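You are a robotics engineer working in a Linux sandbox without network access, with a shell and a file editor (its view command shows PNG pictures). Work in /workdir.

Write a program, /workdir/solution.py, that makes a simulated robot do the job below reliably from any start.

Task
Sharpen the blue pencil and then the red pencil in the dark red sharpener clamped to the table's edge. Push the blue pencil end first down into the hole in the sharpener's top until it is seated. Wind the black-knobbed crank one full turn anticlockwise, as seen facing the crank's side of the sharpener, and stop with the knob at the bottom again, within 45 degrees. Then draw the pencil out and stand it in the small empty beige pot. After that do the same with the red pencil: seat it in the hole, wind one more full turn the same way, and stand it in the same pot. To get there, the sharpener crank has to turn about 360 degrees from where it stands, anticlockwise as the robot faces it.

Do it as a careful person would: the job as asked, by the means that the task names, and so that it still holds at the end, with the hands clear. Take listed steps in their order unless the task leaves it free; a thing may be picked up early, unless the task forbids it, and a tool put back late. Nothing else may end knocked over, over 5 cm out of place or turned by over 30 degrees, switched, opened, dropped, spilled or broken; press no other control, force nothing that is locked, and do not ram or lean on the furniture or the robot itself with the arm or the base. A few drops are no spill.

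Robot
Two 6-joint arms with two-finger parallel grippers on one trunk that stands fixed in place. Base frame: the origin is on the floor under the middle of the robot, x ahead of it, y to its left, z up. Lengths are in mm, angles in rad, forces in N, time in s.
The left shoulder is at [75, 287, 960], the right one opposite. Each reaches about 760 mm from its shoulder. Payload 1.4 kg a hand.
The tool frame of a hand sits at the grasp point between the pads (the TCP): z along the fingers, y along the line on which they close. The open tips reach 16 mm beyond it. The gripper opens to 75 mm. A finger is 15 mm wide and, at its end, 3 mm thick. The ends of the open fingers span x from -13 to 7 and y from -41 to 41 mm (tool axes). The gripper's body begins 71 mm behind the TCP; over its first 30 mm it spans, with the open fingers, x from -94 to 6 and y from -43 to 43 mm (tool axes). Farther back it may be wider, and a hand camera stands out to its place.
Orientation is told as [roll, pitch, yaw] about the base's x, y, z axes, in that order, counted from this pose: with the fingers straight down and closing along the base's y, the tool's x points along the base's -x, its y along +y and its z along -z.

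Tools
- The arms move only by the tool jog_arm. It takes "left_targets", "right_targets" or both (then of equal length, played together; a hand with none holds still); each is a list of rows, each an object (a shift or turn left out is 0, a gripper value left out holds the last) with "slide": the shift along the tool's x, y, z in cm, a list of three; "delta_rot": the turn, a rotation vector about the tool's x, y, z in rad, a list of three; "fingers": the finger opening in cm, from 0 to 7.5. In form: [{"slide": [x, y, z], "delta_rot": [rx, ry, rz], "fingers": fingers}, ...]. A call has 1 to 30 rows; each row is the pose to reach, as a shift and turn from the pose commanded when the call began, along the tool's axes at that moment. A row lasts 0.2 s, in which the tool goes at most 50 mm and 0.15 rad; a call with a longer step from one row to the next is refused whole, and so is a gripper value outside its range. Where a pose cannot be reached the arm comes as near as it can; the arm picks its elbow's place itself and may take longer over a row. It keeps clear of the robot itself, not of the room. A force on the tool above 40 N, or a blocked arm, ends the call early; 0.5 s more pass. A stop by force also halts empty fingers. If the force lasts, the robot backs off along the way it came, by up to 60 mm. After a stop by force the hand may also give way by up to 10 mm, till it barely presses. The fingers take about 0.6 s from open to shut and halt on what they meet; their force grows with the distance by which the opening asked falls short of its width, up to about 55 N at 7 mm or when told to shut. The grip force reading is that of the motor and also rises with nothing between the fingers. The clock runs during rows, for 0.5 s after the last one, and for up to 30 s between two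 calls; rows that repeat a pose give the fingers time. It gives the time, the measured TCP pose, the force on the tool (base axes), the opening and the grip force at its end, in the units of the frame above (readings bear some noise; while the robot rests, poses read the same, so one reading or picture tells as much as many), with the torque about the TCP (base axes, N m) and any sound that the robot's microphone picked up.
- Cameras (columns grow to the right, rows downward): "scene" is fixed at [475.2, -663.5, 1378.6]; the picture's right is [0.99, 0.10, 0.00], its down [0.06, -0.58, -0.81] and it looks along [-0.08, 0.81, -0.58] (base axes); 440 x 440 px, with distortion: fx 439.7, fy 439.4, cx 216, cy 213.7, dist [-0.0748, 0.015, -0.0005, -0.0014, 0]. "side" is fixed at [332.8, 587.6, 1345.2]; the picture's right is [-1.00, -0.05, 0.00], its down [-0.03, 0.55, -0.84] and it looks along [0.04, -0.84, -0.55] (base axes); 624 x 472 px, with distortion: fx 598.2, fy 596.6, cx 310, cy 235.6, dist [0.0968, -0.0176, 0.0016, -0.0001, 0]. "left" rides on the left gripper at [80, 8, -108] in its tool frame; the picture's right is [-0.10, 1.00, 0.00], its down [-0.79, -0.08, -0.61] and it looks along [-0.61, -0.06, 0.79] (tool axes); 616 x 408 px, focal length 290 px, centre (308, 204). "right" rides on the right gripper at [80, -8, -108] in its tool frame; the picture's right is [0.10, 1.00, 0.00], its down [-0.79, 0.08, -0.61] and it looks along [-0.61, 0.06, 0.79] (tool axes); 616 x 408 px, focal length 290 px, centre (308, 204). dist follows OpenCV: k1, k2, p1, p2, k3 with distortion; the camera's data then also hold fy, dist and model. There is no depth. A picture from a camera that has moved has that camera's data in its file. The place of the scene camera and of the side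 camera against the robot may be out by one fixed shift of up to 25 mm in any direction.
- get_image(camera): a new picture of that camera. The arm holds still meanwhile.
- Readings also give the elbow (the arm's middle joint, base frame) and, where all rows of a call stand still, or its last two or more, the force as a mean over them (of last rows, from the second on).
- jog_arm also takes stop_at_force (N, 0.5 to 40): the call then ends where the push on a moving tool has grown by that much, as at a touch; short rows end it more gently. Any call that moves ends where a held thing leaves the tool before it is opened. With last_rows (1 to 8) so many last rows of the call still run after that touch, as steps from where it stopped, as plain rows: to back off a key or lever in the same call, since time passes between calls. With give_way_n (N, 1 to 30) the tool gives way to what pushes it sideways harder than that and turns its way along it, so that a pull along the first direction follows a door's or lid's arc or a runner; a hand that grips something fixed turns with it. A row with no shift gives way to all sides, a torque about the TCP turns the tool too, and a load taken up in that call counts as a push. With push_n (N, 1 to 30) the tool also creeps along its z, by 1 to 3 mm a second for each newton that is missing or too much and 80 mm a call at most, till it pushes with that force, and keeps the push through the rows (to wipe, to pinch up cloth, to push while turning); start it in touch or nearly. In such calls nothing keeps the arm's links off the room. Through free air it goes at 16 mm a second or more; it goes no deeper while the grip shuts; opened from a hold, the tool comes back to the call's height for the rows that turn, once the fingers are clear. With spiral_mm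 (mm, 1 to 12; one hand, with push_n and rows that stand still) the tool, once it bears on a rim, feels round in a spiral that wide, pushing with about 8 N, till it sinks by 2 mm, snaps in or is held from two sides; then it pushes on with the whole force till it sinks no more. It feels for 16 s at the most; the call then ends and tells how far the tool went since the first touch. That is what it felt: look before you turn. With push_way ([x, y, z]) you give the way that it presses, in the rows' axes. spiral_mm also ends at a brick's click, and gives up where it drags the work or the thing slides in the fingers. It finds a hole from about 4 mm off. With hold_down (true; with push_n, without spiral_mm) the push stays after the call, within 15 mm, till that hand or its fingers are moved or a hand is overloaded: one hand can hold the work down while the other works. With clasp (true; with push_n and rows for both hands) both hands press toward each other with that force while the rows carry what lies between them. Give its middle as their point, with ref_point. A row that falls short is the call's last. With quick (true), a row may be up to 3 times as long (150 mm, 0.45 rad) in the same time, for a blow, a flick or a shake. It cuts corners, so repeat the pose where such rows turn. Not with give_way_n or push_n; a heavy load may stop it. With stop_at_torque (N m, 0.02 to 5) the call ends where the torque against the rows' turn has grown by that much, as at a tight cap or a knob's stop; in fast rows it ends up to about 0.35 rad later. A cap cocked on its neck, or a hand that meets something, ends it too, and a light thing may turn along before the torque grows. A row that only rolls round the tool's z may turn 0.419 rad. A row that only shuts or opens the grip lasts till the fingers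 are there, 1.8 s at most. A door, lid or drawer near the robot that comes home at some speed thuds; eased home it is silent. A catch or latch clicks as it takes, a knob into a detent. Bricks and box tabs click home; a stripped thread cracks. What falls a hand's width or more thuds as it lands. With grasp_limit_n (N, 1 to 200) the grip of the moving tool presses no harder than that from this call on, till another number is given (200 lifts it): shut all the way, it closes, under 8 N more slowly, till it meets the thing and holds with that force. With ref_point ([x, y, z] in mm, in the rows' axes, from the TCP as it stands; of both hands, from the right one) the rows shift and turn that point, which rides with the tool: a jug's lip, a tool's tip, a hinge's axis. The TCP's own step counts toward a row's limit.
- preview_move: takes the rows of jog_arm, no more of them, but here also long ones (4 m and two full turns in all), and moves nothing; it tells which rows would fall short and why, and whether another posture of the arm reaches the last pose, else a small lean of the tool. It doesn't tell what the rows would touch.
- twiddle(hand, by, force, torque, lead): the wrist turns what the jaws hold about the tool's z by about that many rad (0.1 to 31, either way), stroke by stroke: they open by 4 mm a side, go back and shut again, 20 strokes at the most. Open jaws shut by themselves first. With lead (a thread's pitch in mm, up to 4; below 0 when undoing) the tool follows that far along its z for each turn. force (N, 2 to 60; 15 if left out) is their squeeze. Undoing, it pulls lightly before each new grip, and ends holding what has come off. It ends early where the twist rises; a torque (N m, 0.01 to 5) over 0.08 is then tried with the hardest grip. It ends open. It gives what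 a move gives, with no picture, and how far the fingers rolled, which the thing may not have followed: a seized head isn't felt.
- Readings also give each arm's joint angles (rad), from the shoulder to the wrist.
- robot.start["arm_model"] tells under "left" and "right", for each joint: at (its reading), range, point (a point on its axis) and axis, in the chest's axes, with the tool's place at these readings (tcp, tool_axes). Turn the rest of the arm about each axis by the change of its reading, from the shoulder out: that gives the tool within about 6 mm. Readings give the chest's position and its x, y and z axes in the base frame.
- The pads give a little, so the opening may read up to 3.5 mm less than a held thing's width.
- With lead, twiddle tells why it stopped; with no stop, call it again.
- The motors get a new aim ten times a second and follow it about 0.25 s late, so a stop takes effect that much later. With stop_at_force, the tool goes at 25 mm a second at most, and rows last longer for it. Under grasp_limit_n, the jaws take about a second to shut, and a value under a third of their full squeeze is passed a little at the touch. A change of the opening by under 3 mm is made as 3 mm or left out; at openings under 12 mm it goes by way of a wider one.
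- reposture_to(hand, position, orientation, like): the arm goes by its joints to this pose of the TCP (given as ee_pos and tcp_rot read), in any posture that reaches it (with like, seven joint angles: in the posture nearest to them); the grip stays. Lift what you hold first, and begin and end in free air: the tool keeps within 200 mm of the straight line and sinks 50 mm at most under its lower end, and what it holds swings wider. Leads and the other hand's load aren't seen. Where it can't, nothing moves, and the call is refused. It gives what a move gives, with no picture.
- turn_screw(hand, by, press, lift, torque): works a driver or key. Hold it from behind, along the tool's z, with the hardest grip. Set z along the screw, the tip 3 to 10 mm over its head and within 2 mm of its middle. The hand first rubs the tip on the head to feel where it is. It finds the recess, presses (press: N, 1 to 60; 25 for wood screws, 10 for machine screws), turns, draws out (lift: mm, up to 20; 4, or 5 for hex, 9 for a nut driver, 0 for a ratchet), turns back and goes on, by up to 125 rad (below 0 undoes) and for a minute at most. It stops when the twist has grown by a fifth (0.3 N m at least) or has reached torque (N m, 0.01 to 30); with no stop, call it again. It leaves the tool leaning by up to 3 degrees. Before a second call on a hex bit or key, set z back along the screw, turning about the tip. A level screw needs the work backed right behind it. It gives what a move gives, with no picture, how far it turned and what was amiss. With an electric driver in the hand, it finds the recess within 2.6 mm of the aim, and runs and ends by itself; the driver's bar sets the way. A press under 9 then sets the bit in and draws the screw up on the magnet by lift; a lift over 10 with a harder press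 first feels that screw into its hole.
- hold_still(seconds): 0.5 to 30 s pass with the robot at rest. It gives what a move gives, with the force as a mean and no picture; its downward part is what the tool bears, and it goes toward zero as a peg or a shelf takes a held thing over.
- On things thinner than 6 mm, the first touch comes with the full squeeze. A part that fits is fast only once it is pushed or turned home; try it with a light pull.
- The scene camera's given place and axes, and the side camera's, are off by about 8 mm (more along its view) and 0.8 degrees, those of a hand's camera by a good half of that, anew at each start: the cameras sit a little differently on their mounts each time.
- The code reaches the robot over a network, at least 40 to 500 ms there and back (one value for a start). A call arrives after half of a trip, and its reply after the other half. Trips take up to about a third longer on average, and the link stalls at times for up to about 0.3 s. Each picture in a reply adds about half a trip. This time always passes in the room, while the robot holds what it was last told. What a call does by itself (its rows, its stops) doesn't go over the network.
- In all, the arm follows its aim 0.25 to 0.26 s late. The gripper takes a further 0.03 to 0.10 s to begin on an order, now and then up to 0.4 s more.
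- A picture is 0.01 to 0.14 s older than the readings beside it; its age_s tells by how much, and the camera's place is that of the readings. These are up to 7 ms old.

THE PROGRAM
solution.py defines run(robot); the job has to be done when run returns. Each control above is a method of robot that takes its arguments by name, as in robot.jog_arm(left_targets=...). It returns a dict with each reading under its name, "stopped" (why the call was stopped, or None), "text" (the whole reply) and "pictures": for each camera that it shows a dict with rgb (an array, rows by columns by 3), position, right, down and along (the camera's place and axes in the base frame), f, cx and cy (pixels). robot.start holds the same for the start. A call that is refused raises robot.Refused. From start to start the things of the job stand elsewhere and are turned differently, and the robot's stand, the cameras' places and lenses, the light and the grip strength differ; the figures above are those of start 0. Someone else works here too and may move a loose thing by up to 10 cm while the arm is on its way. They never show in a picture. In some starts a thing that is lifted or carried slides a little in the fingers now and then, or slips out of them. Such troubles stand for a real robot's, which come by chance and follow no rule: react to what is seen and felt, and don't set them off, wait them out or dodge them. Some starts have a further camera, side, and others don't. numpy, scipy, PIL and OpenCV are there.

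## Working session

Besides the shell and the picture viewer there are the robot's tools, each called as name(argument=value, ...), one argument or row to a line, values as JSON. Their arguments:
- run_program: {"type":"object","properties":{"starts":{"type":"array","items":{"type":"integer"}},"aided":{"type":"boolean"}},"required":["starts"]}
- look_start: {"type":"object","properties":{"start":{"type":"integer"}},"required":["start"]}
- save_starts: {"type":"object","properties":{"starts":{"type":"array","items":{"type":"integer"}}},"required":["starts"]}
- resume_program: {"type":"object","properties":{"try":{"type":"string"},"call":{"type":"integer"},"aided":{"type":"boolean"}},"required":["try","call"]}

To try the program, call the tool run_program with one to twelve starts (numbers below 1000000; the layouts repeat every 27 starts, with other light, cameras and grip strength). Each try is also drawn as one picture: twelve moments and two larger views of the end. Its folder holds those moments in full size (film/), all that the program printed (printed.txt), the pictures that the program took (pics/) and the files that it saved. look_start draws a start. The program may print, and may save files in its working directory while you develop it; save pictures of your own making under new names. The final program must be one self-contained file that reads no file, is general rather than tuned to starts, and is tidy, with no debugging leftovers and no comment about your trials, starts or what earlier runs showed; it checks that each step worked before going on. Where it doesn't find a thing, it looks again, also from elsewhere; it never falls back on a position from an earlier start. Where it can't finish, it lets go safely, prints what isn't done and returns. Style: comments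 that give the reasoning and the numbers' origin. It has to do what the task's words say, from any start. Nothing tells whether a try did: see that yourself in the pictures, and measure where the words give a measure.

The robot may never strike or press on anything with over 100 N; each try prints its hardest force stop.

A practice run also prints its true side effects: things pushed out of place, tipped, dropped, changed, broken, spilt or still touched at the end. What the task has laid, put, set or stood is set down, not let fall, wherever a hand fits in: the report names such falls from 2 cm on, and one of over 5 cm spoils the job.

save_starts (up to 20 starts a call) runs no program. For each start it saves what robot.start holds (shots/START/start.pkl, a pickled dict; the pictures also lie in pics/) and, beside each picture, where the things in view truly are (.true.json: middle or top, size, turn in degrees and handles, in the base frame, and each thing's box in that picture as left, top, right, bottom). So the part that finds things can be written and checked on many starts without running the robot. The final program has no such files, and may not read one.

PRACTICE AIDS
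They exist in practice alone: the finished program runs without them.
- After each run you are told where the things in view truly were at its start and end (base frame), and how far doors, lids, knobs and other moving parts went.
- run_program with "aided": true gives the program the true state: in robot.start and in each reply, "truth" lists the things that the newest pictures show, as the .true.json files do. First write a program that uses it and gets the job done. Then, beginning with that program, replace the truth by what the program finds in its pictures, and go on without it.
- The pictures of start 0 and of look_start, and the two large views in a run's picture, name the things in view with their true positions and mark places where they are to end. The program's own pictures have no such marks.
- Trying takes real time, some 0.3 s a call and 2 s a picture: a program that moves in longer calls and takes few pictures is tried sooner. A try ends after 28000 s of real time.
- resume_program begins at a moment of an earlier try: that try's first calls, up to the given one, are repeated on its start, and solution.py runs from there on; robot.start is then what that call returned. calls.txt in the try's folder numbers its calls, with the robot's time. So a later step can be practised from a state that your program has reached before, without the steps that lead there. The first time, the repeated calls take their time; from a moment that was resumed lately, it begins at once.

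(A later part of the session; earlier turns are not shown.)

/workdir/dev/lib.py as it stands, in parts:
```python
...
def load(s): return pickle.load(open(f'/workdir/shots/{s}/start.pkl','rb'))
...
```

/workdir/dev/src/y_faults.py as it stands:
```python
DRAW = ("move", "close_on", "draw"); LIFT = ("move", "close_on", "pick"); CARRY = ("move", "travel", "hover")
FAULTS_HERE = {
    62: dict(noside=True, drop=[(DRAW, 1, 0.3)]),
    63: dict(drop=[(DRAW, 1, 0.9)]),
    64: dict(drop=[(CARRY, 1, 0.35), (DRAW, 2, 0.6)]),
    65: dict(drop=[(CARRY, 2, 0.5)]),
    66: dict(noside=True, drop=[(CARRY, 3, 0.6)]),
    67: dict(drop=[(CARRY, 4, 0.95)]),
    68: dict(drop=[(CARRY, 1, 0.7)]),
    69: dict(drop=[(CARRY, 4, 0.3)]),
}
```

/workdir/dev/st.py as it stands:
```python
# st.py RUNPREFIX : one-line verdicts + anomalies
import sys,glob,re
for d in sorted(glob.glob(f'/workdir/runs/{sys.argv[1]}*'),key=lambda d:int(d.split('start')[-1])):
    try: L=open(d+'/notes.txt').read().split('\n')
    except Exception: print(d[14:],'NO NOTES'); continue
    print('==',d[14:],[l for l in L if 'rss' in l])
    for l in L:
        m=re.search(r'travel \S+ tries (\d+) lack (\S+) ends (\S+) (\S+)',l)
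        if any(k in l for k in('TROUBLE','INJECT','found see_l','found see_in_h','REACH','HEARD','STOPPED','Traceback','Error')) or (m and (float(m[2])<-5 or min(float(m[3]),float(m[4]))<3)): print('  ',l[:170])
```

run_program(
  starts=[62,63,64,65,66,67,68,69],
  aided=true,
)

```text
start 62: the program ran to its end; ended at 467 s after 326 calls; force stops 0; side effects: none; picture: runs/016_start62/film.png
truly, at the start (base frame, mm): new colour pencil middle [399.0, 66.0, 753.0], turned -146.0 degrees; sharpener hole top [480.0, 125.0, 812.0], turned 180.0 degrees; sharpener crank middle [424.0, 125.0, 780.0], turned to 0.0 degrees (shut -7200.0, open 7200.0); brush pot middle [629.0, -39.0, 790.0], turned -71.0 degrees; new colour pencil middle [344.0, -33.0, 753.0], turned -59.0 degrees; ink pad lid middle [350.0, -200.0, 760.0], turned to 180.0 degrees (shut 0.0, open 180.0); shavings drawer middle [480.0, 119.0, 763.0], slid to 0.0 (shut 0.0, open 50.0); ink pad middle [425.0, -200.0, 756.0], turned 180.0 degrees; glue pump middle [570.0, -194.0, 916.0], slid to -0.0 (shut 0.0, open 13.0); glue pump bottle middle [570.0, -180.0, 817.0], turned 0.0 degrees; sponge middle [370.0, -400.0, 766.0]
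truly, at the end (base frame, mm): new colour pencil middle [647.0, -20.0, 843.0], turned -94.0 degrees; sharpener hole top [480.0, 125.0, 812.0], turned 180.0 degrees; sharpener crank middle [424.0, 126.0, 780.0], turned to 717.2 degrees (shut -7200.0, open 7200.0); brush pot middle [629.0, -39.0, 790.0], turned -71.0 degrees; new colour pencil middle [612.0, -60.0, 843.0], turned 49.0 degrees; glue pump middle [570.0, -194.0, 916.0], slid to -0.0 (shut 0.0, open 13.0); ink pad lid middle [350.0, -200.0, 760.0], turned to 180.0 degrees (shut 0.0, open 180.0); ink pad middle [425.0, -200.0, 756.0], turned 180.0 degrees; sponge middle [370.0, -400.0, 766.0]; glue pump bottle middle [570.0, -180.0, 817.0], turned 0.0 degrees; shavings drawer middle [480.0, 119.0, 763.0], slid to 0.0 (shut 0.0, open 50.0); rubber stamp middle [580.0, -420.0, 788.0], turned -170.0 degrees; plywood offcut middle [685.0, -400.0, 751.0], turned -94.0 degrees
truly, parts that move: sharpener crank turns from -7200 (shut) to 7200 (open) degrees: 0 at the start, 0 to 717.3 on the way, 717.2 at the end; ink pad lid turns from 0 (shut) to 180 (open) degrees: 180 at the start, 180 to 180 on the way, 180 at the end; shavings drawer slides from 0 (shut) to 50 (open) mm: 0 at the start, 0 to 0 on the way, 0 at the end; glue pump slides from 0 (shut) to 13 (open) mm: -0 at the start, -0 to -0 on the way, -0 at the end; dryer switch slides from 0 (shut) to 9 (open) mm: 0 at the start, 0 to 0 on the way, 0 at the end
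Trying again: the blue pencil has shifted in the fingers.
The blue pencil is sharpened and stands in the pot.
The red pencil is sharpened and stands in the pot.

start 63: the program ran to its end; ended at 529 s after 358 calls; force stops 0; side effects: none; picture: runs/016_start63/film.png
truly, at the start (base frame, mm): new colour pencil middle [399.0, 66.0, 753.0], turned -146.0 degrees; sharpener hole top [480.0, 125.0, 812.0], turned 180.0 degrees; sharpener crank middle [424.0, 125.0, 780.0], turned to 0.0 degrees (shut -7200.0, open 7200.0); brush pot middle [575.0, 12.0, 790.0], turned 45.0 degrees; new colour pencil middle [344.0, -33.0, 753.0], turned -59.0 degrees; ink pad lid middle [350.0, -200.0, 760.0], turned to 180.0 degrees (shut 0.0, open 180.0); shavings drawer middle [480.0, 119.0, 763.0], slid to 0.0 (shut 0.0, open 50.0); ink pad middle [425.0, -200.0, 756.0], turned 180.0 degrees; glue pump middle [570.0, -194.0, 916.0], slid to -0.0 (shut 0.0, open 13.0); glue pump bottle middle [570.0, -180.0, 817.0], turned 0.0 degrees; sponge middle [370.0, -400.0, 766.0]
truly, at the end (base frame, mm): new colour pencil middle [602.0, 12.0, 843.0], turned 7.0 degrees; sharpener hole top [480.0, 125.0, 812.0], turned 180.0 degrees; sharpener crank middle [424.0, 125.0, 780.0], turned to 719.9 degrees (shut -7200.0, open 7200.0); brush pot middle [575.0, 12.0, 790.0], turned 45.0 degrees; new colour pencil middle [577.0, 38.0, 843.0], turned 49.0 degrees; glue pump middle [570.0, -194.0, 916.0], slid to -0.0 (shut 0.0, open 13.0); ink pad lid middle [350.0, -200.0, 760.0], turned to 180.0 degrees (shut 0.0, open 180.0); ink pad middle [425.0, -200.0, 756.0], turned 180.0 degrees; sponge middle [370.0, -400.0, 766.0]; glue pump bottle middle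 [570.0, -180.0, 817.0], turned 0.0 degrees; shavings drawer middle [480.0, 119.0, 763.0], slid to 0.0 (shut 0.0, open 50.0); rubber stamp middle [580.0, -420.0, 788.0], turned -170.0 degrees; plywood offcut middle [685.0, -400.0, 751.0], turned -94.0 degrees
truly, parts that move: sharpener crank turns from -7200 (shut) to 7200 (open) degrees: 0 at the start, -0.6 to 719.9 on the way, 719.9 at the end; ink pad lid turns from 0 (shut) to 180 (open) degrees: 180 at the start, 180 to 180 on the way, 180 at the end; shavings drawer slides from 0 (shut) to 50 (open) mm: 0 at the start, 0 to 0 on the way, 0 at the end; glue pump slides from 0 (shut) to 13 (open) mm: -0 at the start, -0 to -0 on the way, -0 at the end; dryer switch slides from 0 (shut) to 9 (open) mm: 0 at the start, 0 to 0 on the way, 0 at the end
Trying again: the pencil slipped out of the fingers.
The blue pencil is sharpened and stands in the pot.
The red pencil is sharpened and stands in the pot.

start 64: the program ran to its end; ended at 688 s after 377 calls; force stops 0; side effects: none; picture: runs/016_start64/film.png
truly, at the start (base frame, mm): new colour pencil middle [399.0, 16.0, 753.0], turned -146.0 degrees; sharpener hole top [480.0, 75.0, 812.0], turned 180.0 degrees; sharpener crank middle [424.0, 75.0, 780.0], turned to 0.0 degrees (shut -7200.0, open 7200.0); brush pot middle [592.0, -110.0, 790.0], turned -72.0 degrees; new colour pencil middle [344.0, -83.0, 753.0], turned -59.0 degrees; ink pad lid middle [350.0, -250.0, 760.0], turned to 180.0 degrees (shut 0.0, open 180.0); ink pad middle [425.0, -250.0, 756.0], turned 180.0 degrees; shavings drawer middle [480.0, 69.0, 763.0], slid to 0.0 (shut 0.0, open 50.0); glue pump middle [570.0, -244.0, 916.0], slid to -0.0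 (shut 0.0, open 13.0); glue pump bottle middle [570.0, -230.0, 817.0], turned 0.0 degrees; sponge middle [370.0, -450.0, 766.0]
truly, at the end (base frame, mm): new colour pencil middle [568.0, -104.0, 830.0], turned 53.0 degrees; sharpener hole top [480.0, 75.0, 812.0], turned 180.0 degrees; sharpener crank middle [424.0, 74.0, 780.0], turned to 721.0 degrees (shut -7200.0, open 7200.0); brush pot middle [592.0, -111.0, 790.0], turned -71.0 degrees; new colour pencil middle [591.0, -84.0, 843.0], turned 13.0 degrees; glue pump middle [570.0, -244.0, 916.0], slid to -0.0 (shut 0.0, open 13.0); ink pad lid middle [350.0, -250.0, 760.0], turned to 180.0 degrees (shut 0.0, open 180.0); ink pad middle [425.0, -250.0, 756.0], turned 180.0 degrees; glue pump bottle middle [570.0, -230.0, 817.0], turned 0.0 degrees; sponge middle [370.0, -450.0, 766.0]; shavings drawer middle [480.0, 69.0, 763.0], slid to 0.0 (shut 0.0, open 50.0); rubber stamp middle [580.0, -470.0, 788.0], turned -170.0 degrees
truly, parts that move: sharpener crank turns from -7200 (shut) to 7200 (open) degrees: 0 at the start, 0 to 721 on the way, 721 at the end; ink pad lid turns from 0 (shut) to 180 (open) degrees: 180 at the start, 180 to 180 on the way, 180 at the end; shavings drawer slides from 0 (shut) to 50 (open) mm: 0 at the start, 0 to 0 on the way, 0 at the end; glue pump slides from 0 (shut) to 13 (open) mm: -0 at the start, -0 to -0 on the way, -0 at the end; dryer switch slides from 0 (shut) to 9 (open) mm: 0 at the start, 0 to 0 on the way, 0 at the end
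Trying again: the pencil slipped out of the fingers.
Trying again: the red pencil has shifted in the fingers.
The blue pencil is sharpened and stands in the pot.
The red pencil is sharpened and stands in the pot.

start 65: the program ran to its end; ended at 548 s after 368 calls; force stops 0; side effects: none; picture: runs/016_start65/film.png
truly, at the start (base frame, mm): new colour pencil middle [399.0, -34.0, 753.0], turned -146.0 degrees; sharpener hole top [480.0, 25.0, 812.0], turned 180.0 degrees; sharpener crank middle [424.0, 25.0, 780.0], turned to 0.0 degrees (shut -7200.0, open 7200.0); brush pot middle [577.0, -185.0, 790.0], turned 2.0 degrees; new colour pencil middle [344.0, -133.0, 753.0], turned -59.0 degrees; ink pad lid middle [350.0, -300.0, 760.0], turned to 180.0 degrees (shut 0.0, open 180.0); ink pad middle [425.0, -300.0, 756.0], turned 180.0 degrees; glue pump middle [570.0, -294.0, 916.0], slid to -0.0 (shut 0.0, open 13.0); shavings drawer middle [480.0, 19.0, 763.0], slid to 0.0 (shut 0.0, open 50.0); glue pump bottle middle [570.0, -280.0, 817.0], turned 0.0 degrees; sponge middle [370.0, -500.0, 766.0]
truly, at the end (base frame, mm): new colour pencil middle [597.0, -168.0, 843.0], turned 8.0 degrees; sharpener hole top [480.0, 25.0, 812.0], turned 180.0 degrees; sharpener crank middle [424.0, 25.0, 780.0], turned to 720.6 degrees (shut -7200.0, open 7200.0); brush pot middle [577.0, -185.0, 790.0], turned 2.0 degrees; new colour pencil middle [558.0, -167.0, 843.0], turned -2.0 degrees; glue pump middle [570.0, -294.0, 916.0], slid to -0.0 (shut 0.0, open 13.0); ink pad lid middle [350.0, -300.0, 760.0], turned to 180.0 degrees (shut 0.0, open 180.0); ink pad middle [425.0, -300.0, 756.0], turned 180.0 degrees; glue pump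 bottle middle [570.0, -280.0, 817.0], turned 0.0 degrees; sponge middle [370.0, -500.0, 766.0]; shavings drawer middle [480.0, 19.0, 763.0], slid to 0.0 (shut 0.0, open 50.0); rubber stamp middle [580.0, -520.0, 788.0], turned -170.0 degrees
truly, parts that move: sharpener crank turns from -7200 (shut) to 7200 (open) degrees: 0 at the start, 0 to 720.6 on the way, 720.6 at the end; ink pad lid turns from 0 (shut) to 180 (open) degrees: 180 at the start, 180 to 180 on the way, 180 at the end; glue pump slides from 0 (shut) to 13 (open) mm: -0 at the start, -0 to -0 on the way, -0 at the end; shavings drawer slides from 0 (shut) to 50 (open) mm: 0 at the start, 0 to 0 on the way, 0 at the end; dryer switch slides from 0 (shut) to 9 (open) mm: 0 at the start, 0 to 0 on the way, 0 at the end
Trying again: the pencil slipped out of the fingers.
The blue pencil is sharpened and stands in the pot.
The red pencil is sharpened and stands in the pot.

start 66: the program ran to its end; ended at 581 s after 352 calls; force stops 0; side effects: none; picture: runs/016_start66/film.png
truly, at the start (base frame, mm): new colour pencil middle [399.0, 66.0, 753.0], turned -146.0 degrees; sharpener hole top [480.0, 125.0, 812.0], turned 180.0 degrees; sharpener crank middle [424.0, 125.0, 780.0], turned to 0.0 degrees (shut -7200.0, open 7200.0); brush pot middle [628.0, 23.0, 790.0], turned 42.0 degrees; new colour pencil middle [344.0, -33.0, 753.0], turned -59.0 degrees; ink pad lid middle [350.0, -200.0, 760.0], turned to 180.0 degrees (shut 0.0, open 180.0); shavings drawer middle [480.0, 119.0, 763.0], slid to 0.0 (shut 0.0, open 50.0); ink pad middle [425.0, -200.0, 756.0], turned 180.0 degrees; glue pump middle [570.0, -194.0, 916.0], slid to -0.0 (shut 0.0, open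 13.0); glue pump bottle middle [570.0, -180.0, 817.0], turned 0.0 degrees; sponge middle [370.0, -400.0, 766.0]
truly, at the end (base frame, mm): new colour pencil middle [654.0, 23.0, 843.0], turned -91.0 degrees; sharpener hole top [480.0, 125.0, 812.0], turned 180.0 degrees; sharpener crank middle [424.0, 125.0, 780.0], turned to 720.2 degrees (shut -7200.0, open 7200.0); brush pot middle [628.0, 23.0, 790.0], turned 42.0 degrees; new colour pencil middle [602.0, 21.0, 843.0], turned 159.0 degrees; glue pump middle [570.0, -194.0, 916.0], slid to -0.0 (shut 0.0, open 13.0); ink pad lid middle [350.0, -200.0, 760.0], turned to 180.0 degrees (shut 0.0, open 180.0); ink pad middle [425.0, -200.0, 756.0], turned 180.0 degrees; sponge middle [370.0, -400.0, 766.0]; glue pump bottle middle [570.0, -180.0, 817.0], turned 0.0 degrees; shavings drawer middle [480.0, 119.0, 763.0], slid to 0.0 (shut 0.0, open 50.0); rubber stamp middle [580.0, -420.0, 788.0], turned -170.0 degrees; plywood offcut middle [685.0, -400.0, 751.0], turned -94.0 degrees
truly, parts that move: sharpener crank turns from -7200 (shut) to 7200 (open) degrees: 0 at the start, 0 to 720.2 on the way, 720.2 at the end; ink pad lid turns from 0 (shut) to 180 (open) degrees: 180 at the start, 180 to 180 on the way, 180 at the end; shavings drawer slides from 0 (shut) to 50 (open) mm: 0 at the start, 0 to 0 on the way, 0 at the end; glue pump slides from 0 (shut) to 13 (open) mm: -0 at the start, -0 to -0 on the way, -0 at the end; dryer switch slides from 0 (shut) to 9 (open) mm: 0 at the start, 0 to 0 on the way, 0 at the end; glue gun trigger slides from 0 (shut) to 13 (open) mm: -0 at the start, -0 to -0 on the way, -0 at the end
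Trying again: the pencil slipped out of the fingers.
Trying again: the red pencil is not where it lay.
The blue pencil is sharpened and stands in the pot.
The red pencil is sharpened and stands in the pot.

start 67: the program ran to its end; ended at 604 s after 321 calls; force stops 0; side effects: new pencil on the floor; picture: runs/016_start67/film.png
truly, at the start (base frame, mm): new colour pencil middle [399.0, 16.0, 753.0], turned -146.0 degrees; sharpener hole top [480.0, 75.0, 812.0], turned 180.0 degrees; sharpener crank middle [424.0, 75.0, 780.0], turned to 0.0 degrees (shut -7200.0, open 7200.0); brush pot middle [469.0, -103.0, 790.0], turned 120.0 degrees; new colour pencil middle [344.0, -83.0, 753.0], turned -59.0 degrees; ink pad lid middle [350.0, -250.0, 760.0], turned to 180.0 degrees (shut 0.0, open 180.0); shavings drawer middle [480.0, 69.0, 763.0], slid to 0.0 (shut 0.0, open 50.0); ink pad middle [425.0, -250.0, 756.0], turned 180.0 degrees; glue pump middle [570.0, -244.0, 916.0], slid to -0.0 (shut 0.0, open 13.0); glue pump bottle middle [570.0, -230.0, 817.0], turned 0.0 degrees
truly, at the end (base frame, mm): new colour pencil middle [495.0, -105.0, 843.0], turned -77.0 degrees; sharpener hole top [480.0, 75.0, 812.0], turned 180.0 degrees; sharpener crank middle [424.0, 74.0, 780.0], turned to 361.4 degrees (shut -7200.0, open 7200.0); brush pot middle [469.0, -103.0, 790.0], turned 120.0 degrees; glue pump middle [570.0, -244.0, 916.0], slid to -0.0 (shut 0.0, open 13.0); ink pad lid middle [350.0, -250.0, 760.0], turned to 180.0 degrees (shut 0.0, open 180.0); ink pad middle [425.0, -250.0, 756.0], turned 180.0 degrees; glue pump bottle middle [570.0, -230.0, 817.0], turned 0.0 degrees; sponge middle [370.0, -450.0, 766.0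]; shavings drawer middle [480.0, 69.0, 763.0], slid to 0.0 (shut 0.0, open 50.0); rubber stamp middle [580.0, -470.0, 788.0], turned -170.0 degrees
truly, parts that move: sharpener crank turns from -7200 (shut) to 7200 (open) degrees: 0 at the start, 0 to 361.4 on the way, 361.4 at the end; ink pad lid turns from 0 (shut) to 180 (open) degrees: 180 at the start, 180 to 180 on the way, 180 at the end; shavings drawer slides from 0 (shut) to 50 (open) mm: 0 at the start, 0 to 0 on the way, 0 at the end; glue pump slides from 0 (shut) to 13 (open) mm: -0 at the start, -0 to -0 on the way, -0 at the end; dryer switch slides from 0 (shut) to 9 (open) mm: 0 at the start, 0 to 0 on the way, 0 at the end
Trying again: the pencil slipped out of the fingers.
Trying again: the red pencil was not found.
Trying again: the red pencil was not found.
Trying again: the red pencil was not found.
Trying again: the red pencil was not found.
Trying again: the red pencil was not found.
Stopped: the red pencil was not found.
The blue pencil is sharpened and stands in the pot.
The red pencil is NOT sharpened and does NOT stand in the pot.

start 68: the program ran to its end; ended at 493 s after 363 calls; force stops 0; side effects: none; picture: runs/016_start68/film.png
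truly, at the start (base frame, mm): new colour pencil middle [399.0, 16.0, 753.0], turned -146.0 degrees; sharpener hole top [480.0, 75.0, 812.0], turned -180.0 degrees; sharpener crank middle [424.0, 75.0, 780.0], turned to 0.0 degrees (shut -7200.0, open 7200.0); brush pot middle [618.0, -75.0, 790.0], turned -123.0 degrees; new colour pencil middle [344.0, -83.0, 753.0], turned -59.0 degrees; ink pad lid middle [350.0, -250.0, 760.0], turned to 180.0 degrees (shut 0.0, open 180.0); ink pad middle [425.0, -250.0, 756.0], turned -180.0 degrees; shavings drawer middle [480.0, 70.0, 763.0], slid to 0.0 (shut 0.0, open 50.0); glue pump middle [570.0, -244.0, 916.0], slid to -0.0 (shut 0.0, open 13.0); glue pump bottle middle [570.0, -230.0, 817.0], turned 0.0 degrees; sponge middle [370.0, -450.0, 766.0]
truly, at the end (base frame, mm): new colour pencil middle [645.0, -75.0, 843.0], turned -2.0 degrees; sharpener hole top [480.0, 75.0, 812.0], turned -180.0 degrees; sharpener crank middle [424.0, 75.0, 780.0], turned to 720.7 degrees (shut -7200.0, open 7200.0); brush pot middle [618.0, -75.0, 790.0], turned -123.0 degrees; new colour pencil middle [591.0, -74.0, 842.0], turned 41.0 degrees; glue pump middle [570.0, -244.0, 916.0], slid to -0.0 (shut 0.0, open 13.0); ink pad lid middle [350.0, -250.0, 760.0], turned to 180.0 degrees (shut 0.0, open 180.0); ink pad middle [425.0, -250.0, 756.0], turned -180.0 degrees; glue pump bottle middle [570.0, -230.0, 817.0], turned 0.0 degrees; sponge middle [370.0, -450.0, 766.0]; shavings drawer middle [480.0, 70.0, 763.0], slid to 0.0 (shut 0.0, open 50.0); rubber stamp middle [580.0, -470.0, 788.0], turned -170.0 degrees
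truly, parts that move: sharpener crank turns from -7200 (shut) to 7200 (open) degrees: 0 at the start, 0 to 720.7 on the way, 720.7 at the end; ink pad lid turns from 0 (shut) to 180 (open) degrees: 180 at the start, 180 to 180 on the way, 180 at the end; shavings drawer slides from 0 (shut) to 50 (open) mm: 0 at the start, 0 to 0 on the way, 0 at the end; glue pump slides from 0 (shut) to 13 (open) mm: -0 at the start, -0 to -0 on the way, -0 at the end; dryer switch slides from 0 (shut) to 9 (open) mm: 0 at the start, 0 to 0 on the way, 0 at the end
Trying again: the pencil slipped out of the fingers.
The blue pencil is sharpened and stands in the pot.
The red pencil is sharpened and stands in the pot.

start 69: the program ran to its end; ended at 497 s after 382 calls; force stops 0; side effects: none; picture: runs/016_start69/film.png
truly, at the start (base frame, mm): new colour pencil middle [399.0, -34.0, 753.0], turned -146.0 degrees; sharpener hole top [480.0, 25.0, 812.0], turned 180.0 degrees; sharpener crank middle [424.0, 25.0, 780.0], turned to 0.0 degrees (shut -7200.0, open 7200.0); brush pot middle [561.0, -168.0, 790.0], turned 169.0 degrees; new colour pencil middle [344.0, -133.0, 753.0], turned -59.0 degrees; ink pad lid middle [350.0, -300.0, 760.0], turned to 180.0 degrees (shut 0.0, open 180.0); glue pump middle [570.0, -294.0, 916.0], slid to -0.0 (shut 0.0, open 13.0); ink pad middle [425.0, -300.0, 756.0], turned 180.0 degrees; shavings drawer middle [480.0, 19.0, 763.0], slid to 0.0 (shut 0.0, open 50.0); glue pump bottle middle [570.0, -280.0, 817.0], turned 0.0 degrees; sponge middle [370.0, -500.0, 766.0]
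truly, at the end (base frame, mm): new colour pencil middle [559.0, -140.0, 841.0], turned 35.0 degrees; sharpener hole top [480.0, 25.0, 812.0], turned 180.0 degrees; sharpener crank middle [424.0, 23.0, 780.0], turned to 722.8 degrees (shut -7200.0, open 7200.0); brush pot middle [561.0, -168.0, 790.0], turned 169.0 degrees; new colour pencil middle [534.0, -168.0, 843.0], turned 20.0 degrees; glue pump middle [570.0, -294.0, 916.0], slid to -0.0 (shut 0.0, open 13.0); ink pad lid middle [350.0, -300.0, 760.0], turned to 180.0 degrees (shut 0.0, open 180.0); ink pad middle [425.0, -300.0, 756.0], turned 180.0 degrees; glue pump bottle middle [570.0, -280.0, 817.0], turned 0.0 degrees; sponge middle [370.0, -500.0, 766.0]; shavings drawer middle [480.0, 19.0, 763.0], slid to 0.0 (shut 0.0, open 50.0); rubber stamp middle [580.0, -520.0, 788.0], turned -170.0 degrees
truly, parts that move: sharpener crank turns from -7200 (shut) to 7200 (open) degrees: 0 at the start, 0 to 722.8 on the way, 722.8 at the end; ink pad lid turns from 0 (shut) to 180 (open) degrees: 180 at the start, 180 to 180 on the way, 180 at the end; glue pump slides from 0 (shut) to 13 (open) mm: -0 at the start, -0 to -0 on the way, -0 at the end; shavings drawer slides from 0 (shut) to 50 (open) mm: 0 at the start, 0 to 0 on the way, 0 at the end; dryer switch slides from 0 (shut) to 9 (open) mm: 0 at the start, 0 to 0 on the way, 0 at the end
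Trying again: the pencil slipped out of the fingers.
Trying again: the red pencil is not where it lay.
The blue pencil is sharpened and stands in the pot.
The red pencil is sharpened and stands in the pot.
```

```bash
cd /workdir/dev; python3 st.py 016 | grep -v -e HEARD -e STOPPED | cut -c1-130; python3 pot2.py "016_*" 2>&1 | grep -v -i -e deprec -e R.append; cat > trk.py <<'EOF'
import pickle,sys,glob
log=pickle.load(open(glob.glob('/workdir/runs/'+sys.argv[1])[0]+'/log.pkl','rb'));last=None
for i in range(int(sys.argv[2]),min(int(sys.argv[3]),len(log))):
    n,kw,r=log[i]
    t=[(x['centre'],x['tilt']) for x in r.get('truth') or [] if ('pencil' in x['name'] or 'pot' in x['name'])]
    if t!=last and n[0]=='j': print(i,n[:3],t,*[(r[s+'_ee_pos'],r[s+'_grip_width']) for s in('left','right') if s+'_targets' in kw]);last=t
EOF
python3 trk.py 016_start67 150 185
```

```text
== 016_start62 ['326 rss MB 379 cpu 88.1']
   127 INJECT drop [move close_on draw] 2 8
   135 TROUBLE the blue pencil has shifted in the fingers
== 016_start63 ['358 rss MB 380 cpu 95.6']
   137 INJECT drop [move close_on draw] 8 9
   138 TROUBLE the pencil slipped out of the fingers
   146 found see_in_hole [477.4 124.6 811.0 458.5 117.0 984.8]
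== 016_start64 ['377 rss MB 381 cpu 104.4']
   24 INJECT drop [move travel hover] 10 30
   25 TROUBLE the pencil slipped out of the fingers
   26 travel left tries 0 lack 0.00 ends -3.4 62.3 length 249.3
   32 found see_lying [346.1 112.9 753.7 452.5 -26.1 753.7]
   32 travel right tries 0 lack 0.00 ends 114.3 -36.0 length 484.8
   47 travel right tries 2 lack 0.00 ends -36.0 51.3 length 648.4
   323 INJECT drop [move close_on draw] 5 9
   333 TROUBLE the red pencil has shifted in the fingers
== 016_start65 ['368 rss MB 380 cpu 99.5']
   25 INJECT drop [move travel hover] 1 3
   26 TROUBLE the pencil slipped out of the fingers
   33 found see_lying [421.2 126.8 753.8 304.5 -3.7 753.1]
== 016_start66 ['352 rss MB 382 cpu 121.2']
   171 INJECT drop [move travel hover] 18 30
   172 TROUBLE the pencil slipped out of the fingers
   178 found see_lying [380.6 218.7 751.5 414.2 47.0 751.6]
   187 TROUBLE the red pencil is not where it lay
   193 found see_lying [363.5 124.3 751.8 396.5 -47.6 751.4]
   342 travel left tries 5 lack 0.00 ends -2.47 83.6 length 428.4
== 016_start67 ['321 rss MB 407 cpu 230.8']
   184 INJECT drop [move travel hover] 3 4
   185 TROUBLE the pencil slipped out of the fingers
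   201 travel left tries 0 lack 0.00 ends 54.9 -1.84 length 175.8
   208 TROUBLE the red pencil was not found
   223 travel left tries 0 lack 0.00 ends 53.6 -1.99 length 176.5
   230 TROUBLE the red pencil was not found
   245 travel left tries 0 lack 0.00 ends 54.1 -2.29 length 177.0
   249 travel left tries 0 lack 0.00 ends 1.18 53.6 length 151.7
   252 TROUBLE the red pencil was not found
   267 travel left tries 0 lack 0.00 ends 56.2 -2.46 length 177.2
   272 travel left tries 0 lack 0.00 ends 0.30 53.5 length 150.4
   275 TROUBLE the red pencil was not found
   290 travel left tries 0 lack 0.00 ends 55.6 -2.70 length 175.7
   294 travel left tries 0 lack 0.00 ends 1.15 53.3 length 150.6
   297 TROUBLE the red pencil was not found
   312 travel left tries 0 lack 0.00 ends 55.2 -2.81 length 177.0
   316 travel left tries 0 lack 0.00 ends 2.04 53.1 length 150.2
   319 TROUBLE the red pencil was not found
== 016_start68 ['363 rss MB 388 cpu 102.6']
   24 INJECT drop [move travel hover] 14 20
   25 TROUBLE the pencil slipped out of the fingers
   32 found see_lying [484.3 -40.7 749.1 587.4 -182.2 749.5]
   47 travel right tries 0 lack 0.00 ends 0.17 51.2 length 470.8
== 016_start69 ['382 rss MB 387 cpu 112.6']
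   184 INJECT drop [move travel hover] 9 30
   185 TROUBLE the pencil slipped out of the fingers
   192 found see_lying [359.7 -2.5 752.9 407.2 -171.0 752.9]
   203 TROUBLE the red pencil is not where it lay
   210 found see_lying [289.9 25.3 752.8 337.1 -143.2 752.4]
7 start62 l r 26 foot 756 along 26 across 1 rel  105 jump [-0.  0. -0.] after dir 2
8 start65 r r 26 foot 756 along 26 across -2 rel   35 jump [ 0.  0. -0.] after dir -5
8 start66 r r 26 foot 756 along 26 across 0 rel  -30 jump [-0.  0.  0.] after dir 0
8 start67 r r 24 foot 756 along 24 across -1 rel  -40 jump [-0.  0. -0.] after dir -4
8 start68 r r 27 foot 756 along 27 across 0 rel  -30 jump [ 0. -0. -0.] after dir 0
9 start62 l r 26 foot 756 along 25 across 3 rel  -95 jump [-1. -1. -1.] after dir 6
10 start63 l r 25 foot 756 along 25 across -2 rel  130 jump [-1.  0. -2.] after dir -4
10 start63 r r 27 foot 760 along 27 across 0 rel  -40 jump [ 0. -0. -1.] after dir 0
10 start64 r r 25 foot 756 along 25 across 0 rel   50 jump [-0.  0. -0.] after dir 2
10 start65 r r 25 foot 756 along 25 across 1 rel  125 jump [ 0. -0.  0.] after dir 2
10 start66 l r 25 foot 756 along 25 across 2 rel -130 jump [ 0.  0. -0.] after dir 4
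11 start69 r r 25 foot 756 along 25 across 0 rel  150 jump [ 0. -0. -0.] after dir 0
12 start68 r r 25 foot 756 along 25 across -1 rel  140 jump [ 0. -0. -0.] after dir -2
17 start69 r r 24 foot 756 along 24 across -1 rel   50 jump [ 0.  0. -0.] after dir 4
34 start64 l r 27 foot 756 along 27 across 1 rel   -5 jump [-0. -0.  0.] after dir -151
150 jog [([496.0, -103.0, 887.0], 173), ([469.0, -103.0, 790.0], 0), ([344.0, -83.0, 753.0], 90)] ([502.5, -106.7, 934.3], 6.7)
155 jog [([495.0, -104.0, 866.0], 173), ([469.0, -103.0, 790.0], 0), ([344.0, -83.0, 753.0], 90)] ([501.3, -107.6, 913.0], 6.7)
156 jog [([493.0, -105.0, 855.0], 173), ([469.0, -103.0, 790.0], 0), ([344.0, -83.0, 753.0], 90)] ([499.8, -107.3, 902.5], 6.7)
157 jog [([494.0, -104.0, 850.0], 173), ([469.0, -103.0, 790.0], 0), ([344.0, -83.0, 753.0], 90)] ([500.0, -107.7, 897.0], 6.7)
158 jog [([493.0, -105.0, 844.0], 173), ([469.0, -103.0, 790.0], 0), ([344.0, -83.0, 753.0], 90)] ([499.2, -107.6, 891.5], 6.7)
159 jog [([493.0, -105.0, 843.0], 173), ([469.0, -103.0, 790.0], 0), ([344.0, -83.0, 753.0], 90)] ([499.5, -107.8, 890.3], 6.7)
160 jog [([493.0, -105.0, 843.0], 174), ([469.0, -103.0, 790.0], 0), ([344.0, -83.0, 753.0], 90)] ([499.6, -107.4, 890.1], 6.7)
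161 jog [([493.0, -104.0, 843.0], 174), ([469.0, -103.0, 790.0], 0), ([344.0, -83.0, 753.0], 90)] ([499.4, -107.0, 890.4], 6.7)
162 jog [([495.0, -105.0, 843.0], 172), ([469.0, -103.0, 790.0], 0), ([344.0, -83.0, 753.0], 90)] ([499.3, -107.0, 889.9], 39.6)
182 jog [([495.0, -105.0, 843.0], 172), ([469.0, -103.0, 790.0], 0), ([345.0, -82.0, 754.0], 90)] ([338.4, -70.7, 768.5], 6.7)
183 jog [([495.0, -105.0, 843.0], 172), ([469.0, -103.0, 790.0], 0), ([342.0, -84.0, 807.0], 90)] ([336.0, -73.8, 822.7], 6.7)
184 jog [([495.0, -105.0, 843.0], 172), ([469.0, -103.0, 790.0], 0), ([437.0, 46.0, 986.0], 6)] ([434.5, 37.7, 995.7], 6.7)
```

```bash
cd /workdir/dev; python3 trk.py 016_start66 170 194; python3 trk.py 016_start69 184 211; cat > seatchk.py <<'EOF'
import glob,pickle,sys,numpy as np,collections
C=collections.Counter();F=[]
for d in sorted(glob.glob('/workdir/runs/'+sys.argv[1])):
    try: log=pickle.load(open(d+'/log.pkl','rb'))
    except Exception: continue
    f=0
    for n,kw,r in log:
        T=r.get('truth') or []
        for s in('left','right'):
            if s+'_wrist_force' in r: f=max(f,np.linalg.norm(r[s+'_wrist_force']))
        c=[x for x in T if x['name']=='sharpener crank'];h=[x for x in T if x['name']=='sharpener hole']
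        if c and h and 20<c[0]['now']%360<340:
            ps=[x for x in T if 'pencil' in x['name'] and np.linalg.norm(np.subtract(x['centre'],h[0]['top'])[:2])<25]
            C[tuple((p['foot_top_z'][0],min(p['tilt'],180-p['tilt'])) for p in ps)]+=1
    F.append(round(f))
print(C);print(F)
EOF
python3 seatchk.py "01[1-6]_*"
```

```text
170 jog [([654.0, 23.0, 843.0], 172), ([628.0, 23.0, 790.0], 0), ([345.0, -32.0, 754.0], 90)] ([335.6, -16.1, 768.8], 6.6)
171 jog [([654.0, 23.0, 843.0], 172), ([628.0, 23.0, 790.0], 0), ([343.0, -35.0, 807.0], 90)] ([333.5, -19.0, 822.4], 6.6)
172 jog [([654.0, 23.0, 843.0], 172), ([628.0, 23.0, 790.0], 0), ([390.0, 130.0, 753.0], 90)] ([411.8, 68.7, 910.9], 0.0)
183 jog [([654.0, 23.0, 843.0], 172), ([628.0, 23.0, 790.0], 0), ([375.0, 35.0, 753.0], 90)] ([399.2, 68.1, 789.9], 24.1)
187 jog [([654.0, 23.0, 843.0], 172), ([628.0, 23.0, 790.0], 0), ([374.0, 32.0, 753.0], 90)] ([395.4, 72.2, 818.4], 24.1)
184 jog [([559.0, -140.0, 841.0], 163), ([561.0, -168.0, 790.0], 0), ([342.0, -136.0, 808.0], 90)] ([331.4, -124.5, 820.6], 5.8)
185 jog [([559.0, -140.0, 841.0], 163), ([561.0, -168.0, 790.0], 0), ([377.0, -91.0, 753.0], 90)] ([374.3, -81.5, 844.2], 0.0)
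193 jog [([559.0, -140.0, 841.0], 163), ([561.0, -168.0, 790.0], 0), ([373.0, -90.0, 753.0], 90)] ([373.5, -81.6, 829.9], 24.4)
198 jog [([559.0, -140.0, 841.0], 163), ([561.0, -168.0, 790.0], 0), ([307.0, -64.0, 753.0], 90)] ([365.7, -73.0, 787.3], 24.4)
Counter({((812.0, 0),): 2868, ((812.0, 6),): 292, ((812.0, 4),): 50, ((812.0, 3),): 50, ((812.0, 5),): 49, ((812.0, 7),): 49})
[13, 14, 11, 12, 13, 15, 12, 14, 13, 14, 13, 13, 13, 12, 15, 15, 15, 15, 12, 13, 27, 13, 14, 15, 34, 12, 12, 16, 14, 14, 12, 12, 12, 13, 14]
```

```bash
cd /workdir/dev; cat mk.sh; wc -l src/*.py; ls /workdir | head -50
```

```text
#!/bin/bash
cd /workdir/dev/src; cat a_geo.py b_view.py c_arm.py d_table.py e_find.py f_room.py g_job.py y_faults.py z_rec.py > /workdir/solution.py; python3 -m py_compile /workdir/solution.py
  151 src/a_geo.py
  120 src/b_view.py
  176 src/c_arm.py
  104 src/d_table.py
   23 src/e3.py
  229 src/e_find.py
  161 src/f_room.py
  647 src/g_job.py
   22 src/x_survey.py
   11 src/y_faults.py
   73 src/z_rec.py
 1717 total
__pycache__
dev
pics
runs
shots
solution.py
start0
```

```bash
cd /workdir/dev; cat src/a_geo.py src/b_view.py
```

```text
import itertools

import cv2
import numpy as np
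from scipy import ndimage
from scipy.optimize import least_squares
from scipy.spatial import cKDTree
from scipy.spatial.distance import cdist
from scipy.spatial.transform import Rotation

UP = np.array([0.0, 0.0, 1.0])
SIDES = ("left", "right")
COLOURS = ("blue", "red")       # in the order of the task


class Trouble(Exception):
    """A step that could not be done; the text says which."""


# ---------------------------------------------------------------- geometry
# A pose is a 4 x 4 matrix in the base frame; lengths are in mm.

def unit(v):
    return v / np.linalg.norm(v, axis=-1, keepdims=True)


def make_pose(axes, place):
    pose = np.eye(4)
    pose[:3, :3], pose[:3, 3] = axes, place
    return pose


def small_pose(shift, turn=(0, 0, 0)):
    return make_pose(Rotation.from_rotvec(turn).as_matrix(), shift)


def shifted(pose, shift):
    return small_pose(shift) @ pose


def backed(pose, mm):
    """A hand's pose drawn back along its fingers."""
    return pose @ small_pose([0, 0, -mm])


def carry(pose, points):
    """Points given in a pose's own frame, as seen from outside it."""
    return np.asarray(points, float) @ np.swapaxes(pose[..., :3, :3], -1, -2) + (
        pose[..., None, :3, 3] if np.ndim(points) > 1 else pose[..., :3, 3])


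def gap(a, b):
    """Shift and turn from pose a to pose b, along a's axes."""
    step = np.linalg.inv(a) @ b
    return step[:3, 3], Rotation.from_matrix(step[:3, :3]).as_rotvec()


def between(a, b, mm, rad):
    """Poses on the straight way from a to b, in steps no longer than given."""
    shift, turn = gap(a, b)
    count = int(max(np.linalg.norm(shift) / mm, np.linalg.norm(turn) / rad)) + 1
    return [a @ small_pose(shift * k / count, turn * k / count) for k in range(1, count + 1)]


def level(heading):
    """The level direction that many degrees to the left of straight ahead."""
    return np.array([np.cos(np.radians(heading)), np.sin(np.radians(heading)), 0.0])


def heading_of(direction):
    return np.degrees(np.arctan2(direction[1], direction[0]))


def hand_pose(place, heading, pitch):
    """Fingers raised by pitch degrees from straight down toward heading, jaws closing level."""
    c, s = np.cos(np.radians(pitch)), np.sin(np.radians(pitch))
    x, z = -c * level(heading) - s * UP, s * level(heading) - c * UP
    return make_pose(np.column_stack([x, np.cross(z, x), z]), place)


def meeting_point(origins, directions):
    """The point nearest to several rays, and its distance from each."""
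    across = np.eye(3) - np.einsum("ni,nj->nij", unit(directions), unit(directions))
    point = np.linalg.lstsq(across.sum(0), np.einsum("nij,nj->i", across, origins), rcond=None)[0]
    return point, np.linalg.norm(np.einsum("nij,nj->ni", across, point - origins), axis=1)


def tamed(errors):
    """Errors in units of their spread, bent so that large ones pull only linearly."""
    return (errors / (1 + (errors / 2) ** 2) ** 0.25).ravel()


class Chain:
    """Kinematics of one arm. Joint angles may come with leading axes, to treat many at once."""

    JOINTS = [0, 1, 3, 4, 5, 6]     # the third of the seven readings has no joint behind it

    def __init__(self, start, side):
        model = start["arm_model"][side]
        chest = make_pose(np.array(start["chest axes"]).T, start["chest position"])
        self.rest_q = np.array(model["at"])[self.JOINTS]
        self.low, self.high = np.array(model["range"])[self.JOINTS].T
        self.points = carry(chest, np.array(model["point"])[self.JOINTS])
        self.axes = unit(np.array(model["axis"])[self.JOINTS] @ chest[:3, :3].T)
        tool = Rotation.from_matrix(chest[:3, :3] @ np.array(model["tool_axes"]).T)
        self.rest = make_pose(tool.as_matrix(), carry(chest, model["tcp"]))
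        self.twists = np.zeros((6, 4, 4))
        self.twists[:, :3, :3] = np.cross(np.eye(3), self.axes[:, None])
        self.twists[:, :3, 3] = np.cross(self.points, self.axes)

    def place(self, q):
        """The tool's pose, a point on each joint's axis, and those axes."""
        angle = (q - self.rest_q)[..., None, None]
        links = (np.eye(4) + np.sin(angle) * self.twists
                 + (1 - np.cos(angle)) * (self.twists @ self.twists))
        for i in range(1, 6):
            links[..., i, :, :] = links[..., i - 1, :, :] @ links[..., i, :, :]
        turns = links[..., :3, :3]
        points = (turns @ self.points[..., None])[..., 0] + links[..., :3, 3]
        return links[..., 5, :, :] @ self.rest, points, (turns @ self.axes[..., None])[..., 0]

    def tool(self, q):
        return self.place(q)[0]

    def solve(self, goal, q):
        """Joint angles for the goal poses, found from q by damped Newton steps, and the miss."""
        q = np.broadcast_to(q, goal.shape[:-2] + (6,)).copy()
        for _ in range(40):
            tool, points, axes = self.place(q)
            turn = goal[..., :3, :3] @ np.swapaxes(tool[..., :3, :3], -1, -2)
            turn = Rotation.from_matrix(turn.reshape(-1, 3, 3)).as_rotvec()
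            # 200 mm, about the hand's length, weigh as much as one radian.
            error = np.concatenate([(goal - tool)[..., :3, 3] / 200,
                                    turn.reshape(q.shape[:-1] + (3,))], -1)
            miss = 200 * np.linalg.norm(error, axis=-1)
            if miss.max() < 0.02:
                break
            lever = np.cross(axes, tool[..., None, :3, 3] - points) / 200
            rates = np.concatenate([lever, axes], -1)
            step = np.linalg.solve(rates @ np.swapaxes(rates, -1, -2) + 0.004 * np.eye(6),
                                   rates @ error[..., None])[..., 0]
            q += step * 0.4 / np.maximum(0.4, np.abs(step).max(-1, keepdims=True))
        return q, miss

    def slack(self, q):
        """Angle left to the nearest joint limit. The elbow is straight at 0.15, and toward
        there its friction throws the hand about by centimetres; so it counts from 0.4, by half."""
        left = np.minimum(q - self.low, self.high - q)
        return np.minimum(left.min(-1), (q[..., 2] - 0.4) / 2)


# ---------------------------------------------------------------- pictures

# The part of the table that the arms can work on, sampled at 1 mm for views from above.
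GRID_X, GRID_Y = np.meshgrid(np.arange(200.0, 950), np.arange(-550.0, 400), indexing="ij")


def blur(image, sigma):
    return cv2.GaussianBlur(np.asarray(image, np.float32), (0, 0), sigma)


class View:
    """One picture, with the pose of its camera (axes: right, down, along)."""

    def __init__(self, name, data):
        self.name = name
        self.rgb = np.asarray(data["rgb"], np.float32)
        self.focal = np.array([data["f"], data.get("fy", data["f"])], float)
        self.centre = np.array([data["cx"], data["cy"]]) - 0.5     # pixel middles count from 0
        self.dist = np.array(data.get("dist", np.zeros(5)), float)
        axes = Rotation.from_matrix(np.column_stack([data["right"], data["down"], data["along"]]))
        self.pose = self.given = make_pose(axes.as_matrix(), data["position"])
        self.q = None       # for a hand's camera: the joint readings at that moment

    @property
    def eye(self):
        return self.pose[:3, 3]

    def pixels(self, points):
        """Where points appear; those behind the camera or far off its axis land far outside."""
        local = (np.asarray(points, float) - self.eye) @ self.pose[:3, :3]
        depth = np.maximum(local[..., 2], 1.0)
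        x, y = local[..., 0] / depth, local[..., 1] / depth
        r2 = x * x + y * y
        k1, k2, p1, p2, k3 = self.dist
        gain = 1 + r2 * (k1 + r2 * (k2 + r2 * k3))
        bent = np.stack([x * gain + 2 * p1 * x * y + p2 * (r2 + 2 * x * x),
                         y * gain + 2 * p2 * x * y + p1 * (r2 + 2 * y * y)], -1)
        bent[(local[..., 2] < 1) | (r2 > 2)] = -9
        return bent * self.focal + self.centre

    def rays(self, pixels):
        """Directions in the base frame of the rays through pixels."""
        flat = ((np.asarray(pixels, float) - self.centre) / self.focal).reshape(-1, 1, 2)
        flat = cv2.undistortPoints(flat, np.eye(3), self.dist).reshape(np.shape(pixels))
        return np.insert(flat, 2, 1.0, axis=-1) @ self.pose[:3, :3].T

    def sample(self, image, points):
        """An image of this view read at a 2-D array of points; 0 outside the picture."""
        return cv2.remap(np.asarray(image, np.float32), self.pixels(points).astype(np.float32),
                         None, cv2.INTER_LINEAR)

    def from_above(self, image, height):
        return self.sample(image, np.dstack([GRID_X, GRID_Y, np.full_like(GRID_X, height)]))

    def wood(self):
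        """Pixels that are a full orange brown: green lies about midway between blue and red,
        and that holds under gloss and shade, which only add white or scale all three."""
        r, g, b = blur(self.rgb, 1.0).transpose(2, 0, 1)
        return (g - b > 0.25 * (r - b)) & (g - b < 0.8 * (r - b)) & (r - b > 0.3 * r) & (r > 30)


def on_plane(eye, rays, height):
    return eye + rays * ((height - eye[..., 2]) / rays[..., 2])[..., None]


def flat_view(pose, points):
    """Points as a camera of focal length 1 at that pose (or one pose a point) sees them."""
    local = np.einsum("...i,...ij->...j", points - pose[..., :3, 3], pose[..., :3, :3])
    return local[..., :2] / local[..., 2:]


class Grain:
    """Marks in the wood grain of a view. The picture is first redrawn from above, so that a
    mark looks alike from every camera, and freed of shading."""

    def __init__(self, view, height):
        self.view = view
        clean = cv2.erode(view.wood().astype(np.uint8), np.ones((5, 5)), borderValue=0)
        light = np.log(blur(view.rgb[..., :2].mean(2), 0.5) + 8)
        light, seen = view.from_above(np.dstack([light, clean]), height).transpose(2, 0, 1)
        # Grain is lost where a pixel covers more than 4.5 mm of table.
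        rise = view.eye[2] - height
        range2 = (GRID_X - view.eye[0]) ** 2 + (GRID_Y - view.eye[1]) ** 2 + rise ** 2
        seen = ((seen > 0.9) & (range2 < 4.5 * rise * view.focal[0])).astype(np.float32)
        detail = blur((light - blur(light * seen, 6) / (blur(seen, 6) + 1e-4)) * seen, 0.7)
        spread = np.sqrt(blur(detail ** 2 * seen, 15) / (blur(seen, 15) + 1e-4)) + 0.004
        image = np.clip(128 + 45 * seen * detail / spread, 0, 255).astype(np.uint8)
        sift = cv2.SIFT_create(contrastThreshold=0.02, edgeThreshold=20)
        found = sift.detect(image, cv2.erode(seen, np.ones((7, 7))).astype(np.uint8))
        found = list({mark.pt: mark for mark in found}.values())
        for mark in found:
            mark.angle = 0      # views from above agree in direction to a few degrees
        found, self.looks = sift.compute(image, found)
        spots = np.array([mark.pt[::-1] for mark in found]).reshape(-1, 2)
        spots = np.insert(spots + [GRID_X[0, 0], GRID_Y[0, 0]], 2, height, axis=1)
        self.flat = flat_view(view.pose, spots)

    def spots(self, height):
        """Where the marks lie on the table, going by the view's present pose."""
        rays = np.insert(self.flat, 2, 1.0, axis=1) @ self.view.pose[:3, :3].T
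        return on_plane(self.view.eye, rays, height)


def match_marks(spots_a, looks_a, spots_b, looks_b, within):
    """Index pairs of marks that look alike, lie that near and agree on one mapping."""
    nothing = np.zeros((0, 2), int)
    if min(len(spots_a), len(spots_b)) < 20:
        return nothing
    # In parts, since thousands of marks on either side make a large table of distances.
    near = np.concatenate([cdist(part, spots_b) < within for part in np.array_split(spots_a, 20)])
    best = cv2.BFMatcher().knnMatch(looks_a, looks_b, k=2, mask=near.view(np.uint8))
    pairs = np.array([(m[0].queryIdx, m[0].trainIdx) for m in best
                      if len(m) == 2 and m[0].distance < 0.8 * m[1].distance]).reshape(-1, 2)
    if len(pairs) < 20:
        return nothing
    _, good = cv2.findHomography(spots_a[pairs[:, 0], :2], spots_b[pairs[:, 1], :2],
                                 cv2.USAC_ACCURATE, 2.0)
    return pairs[good.ravel() > 0] if good is not None and good.sum() >= 20 else nothing
```

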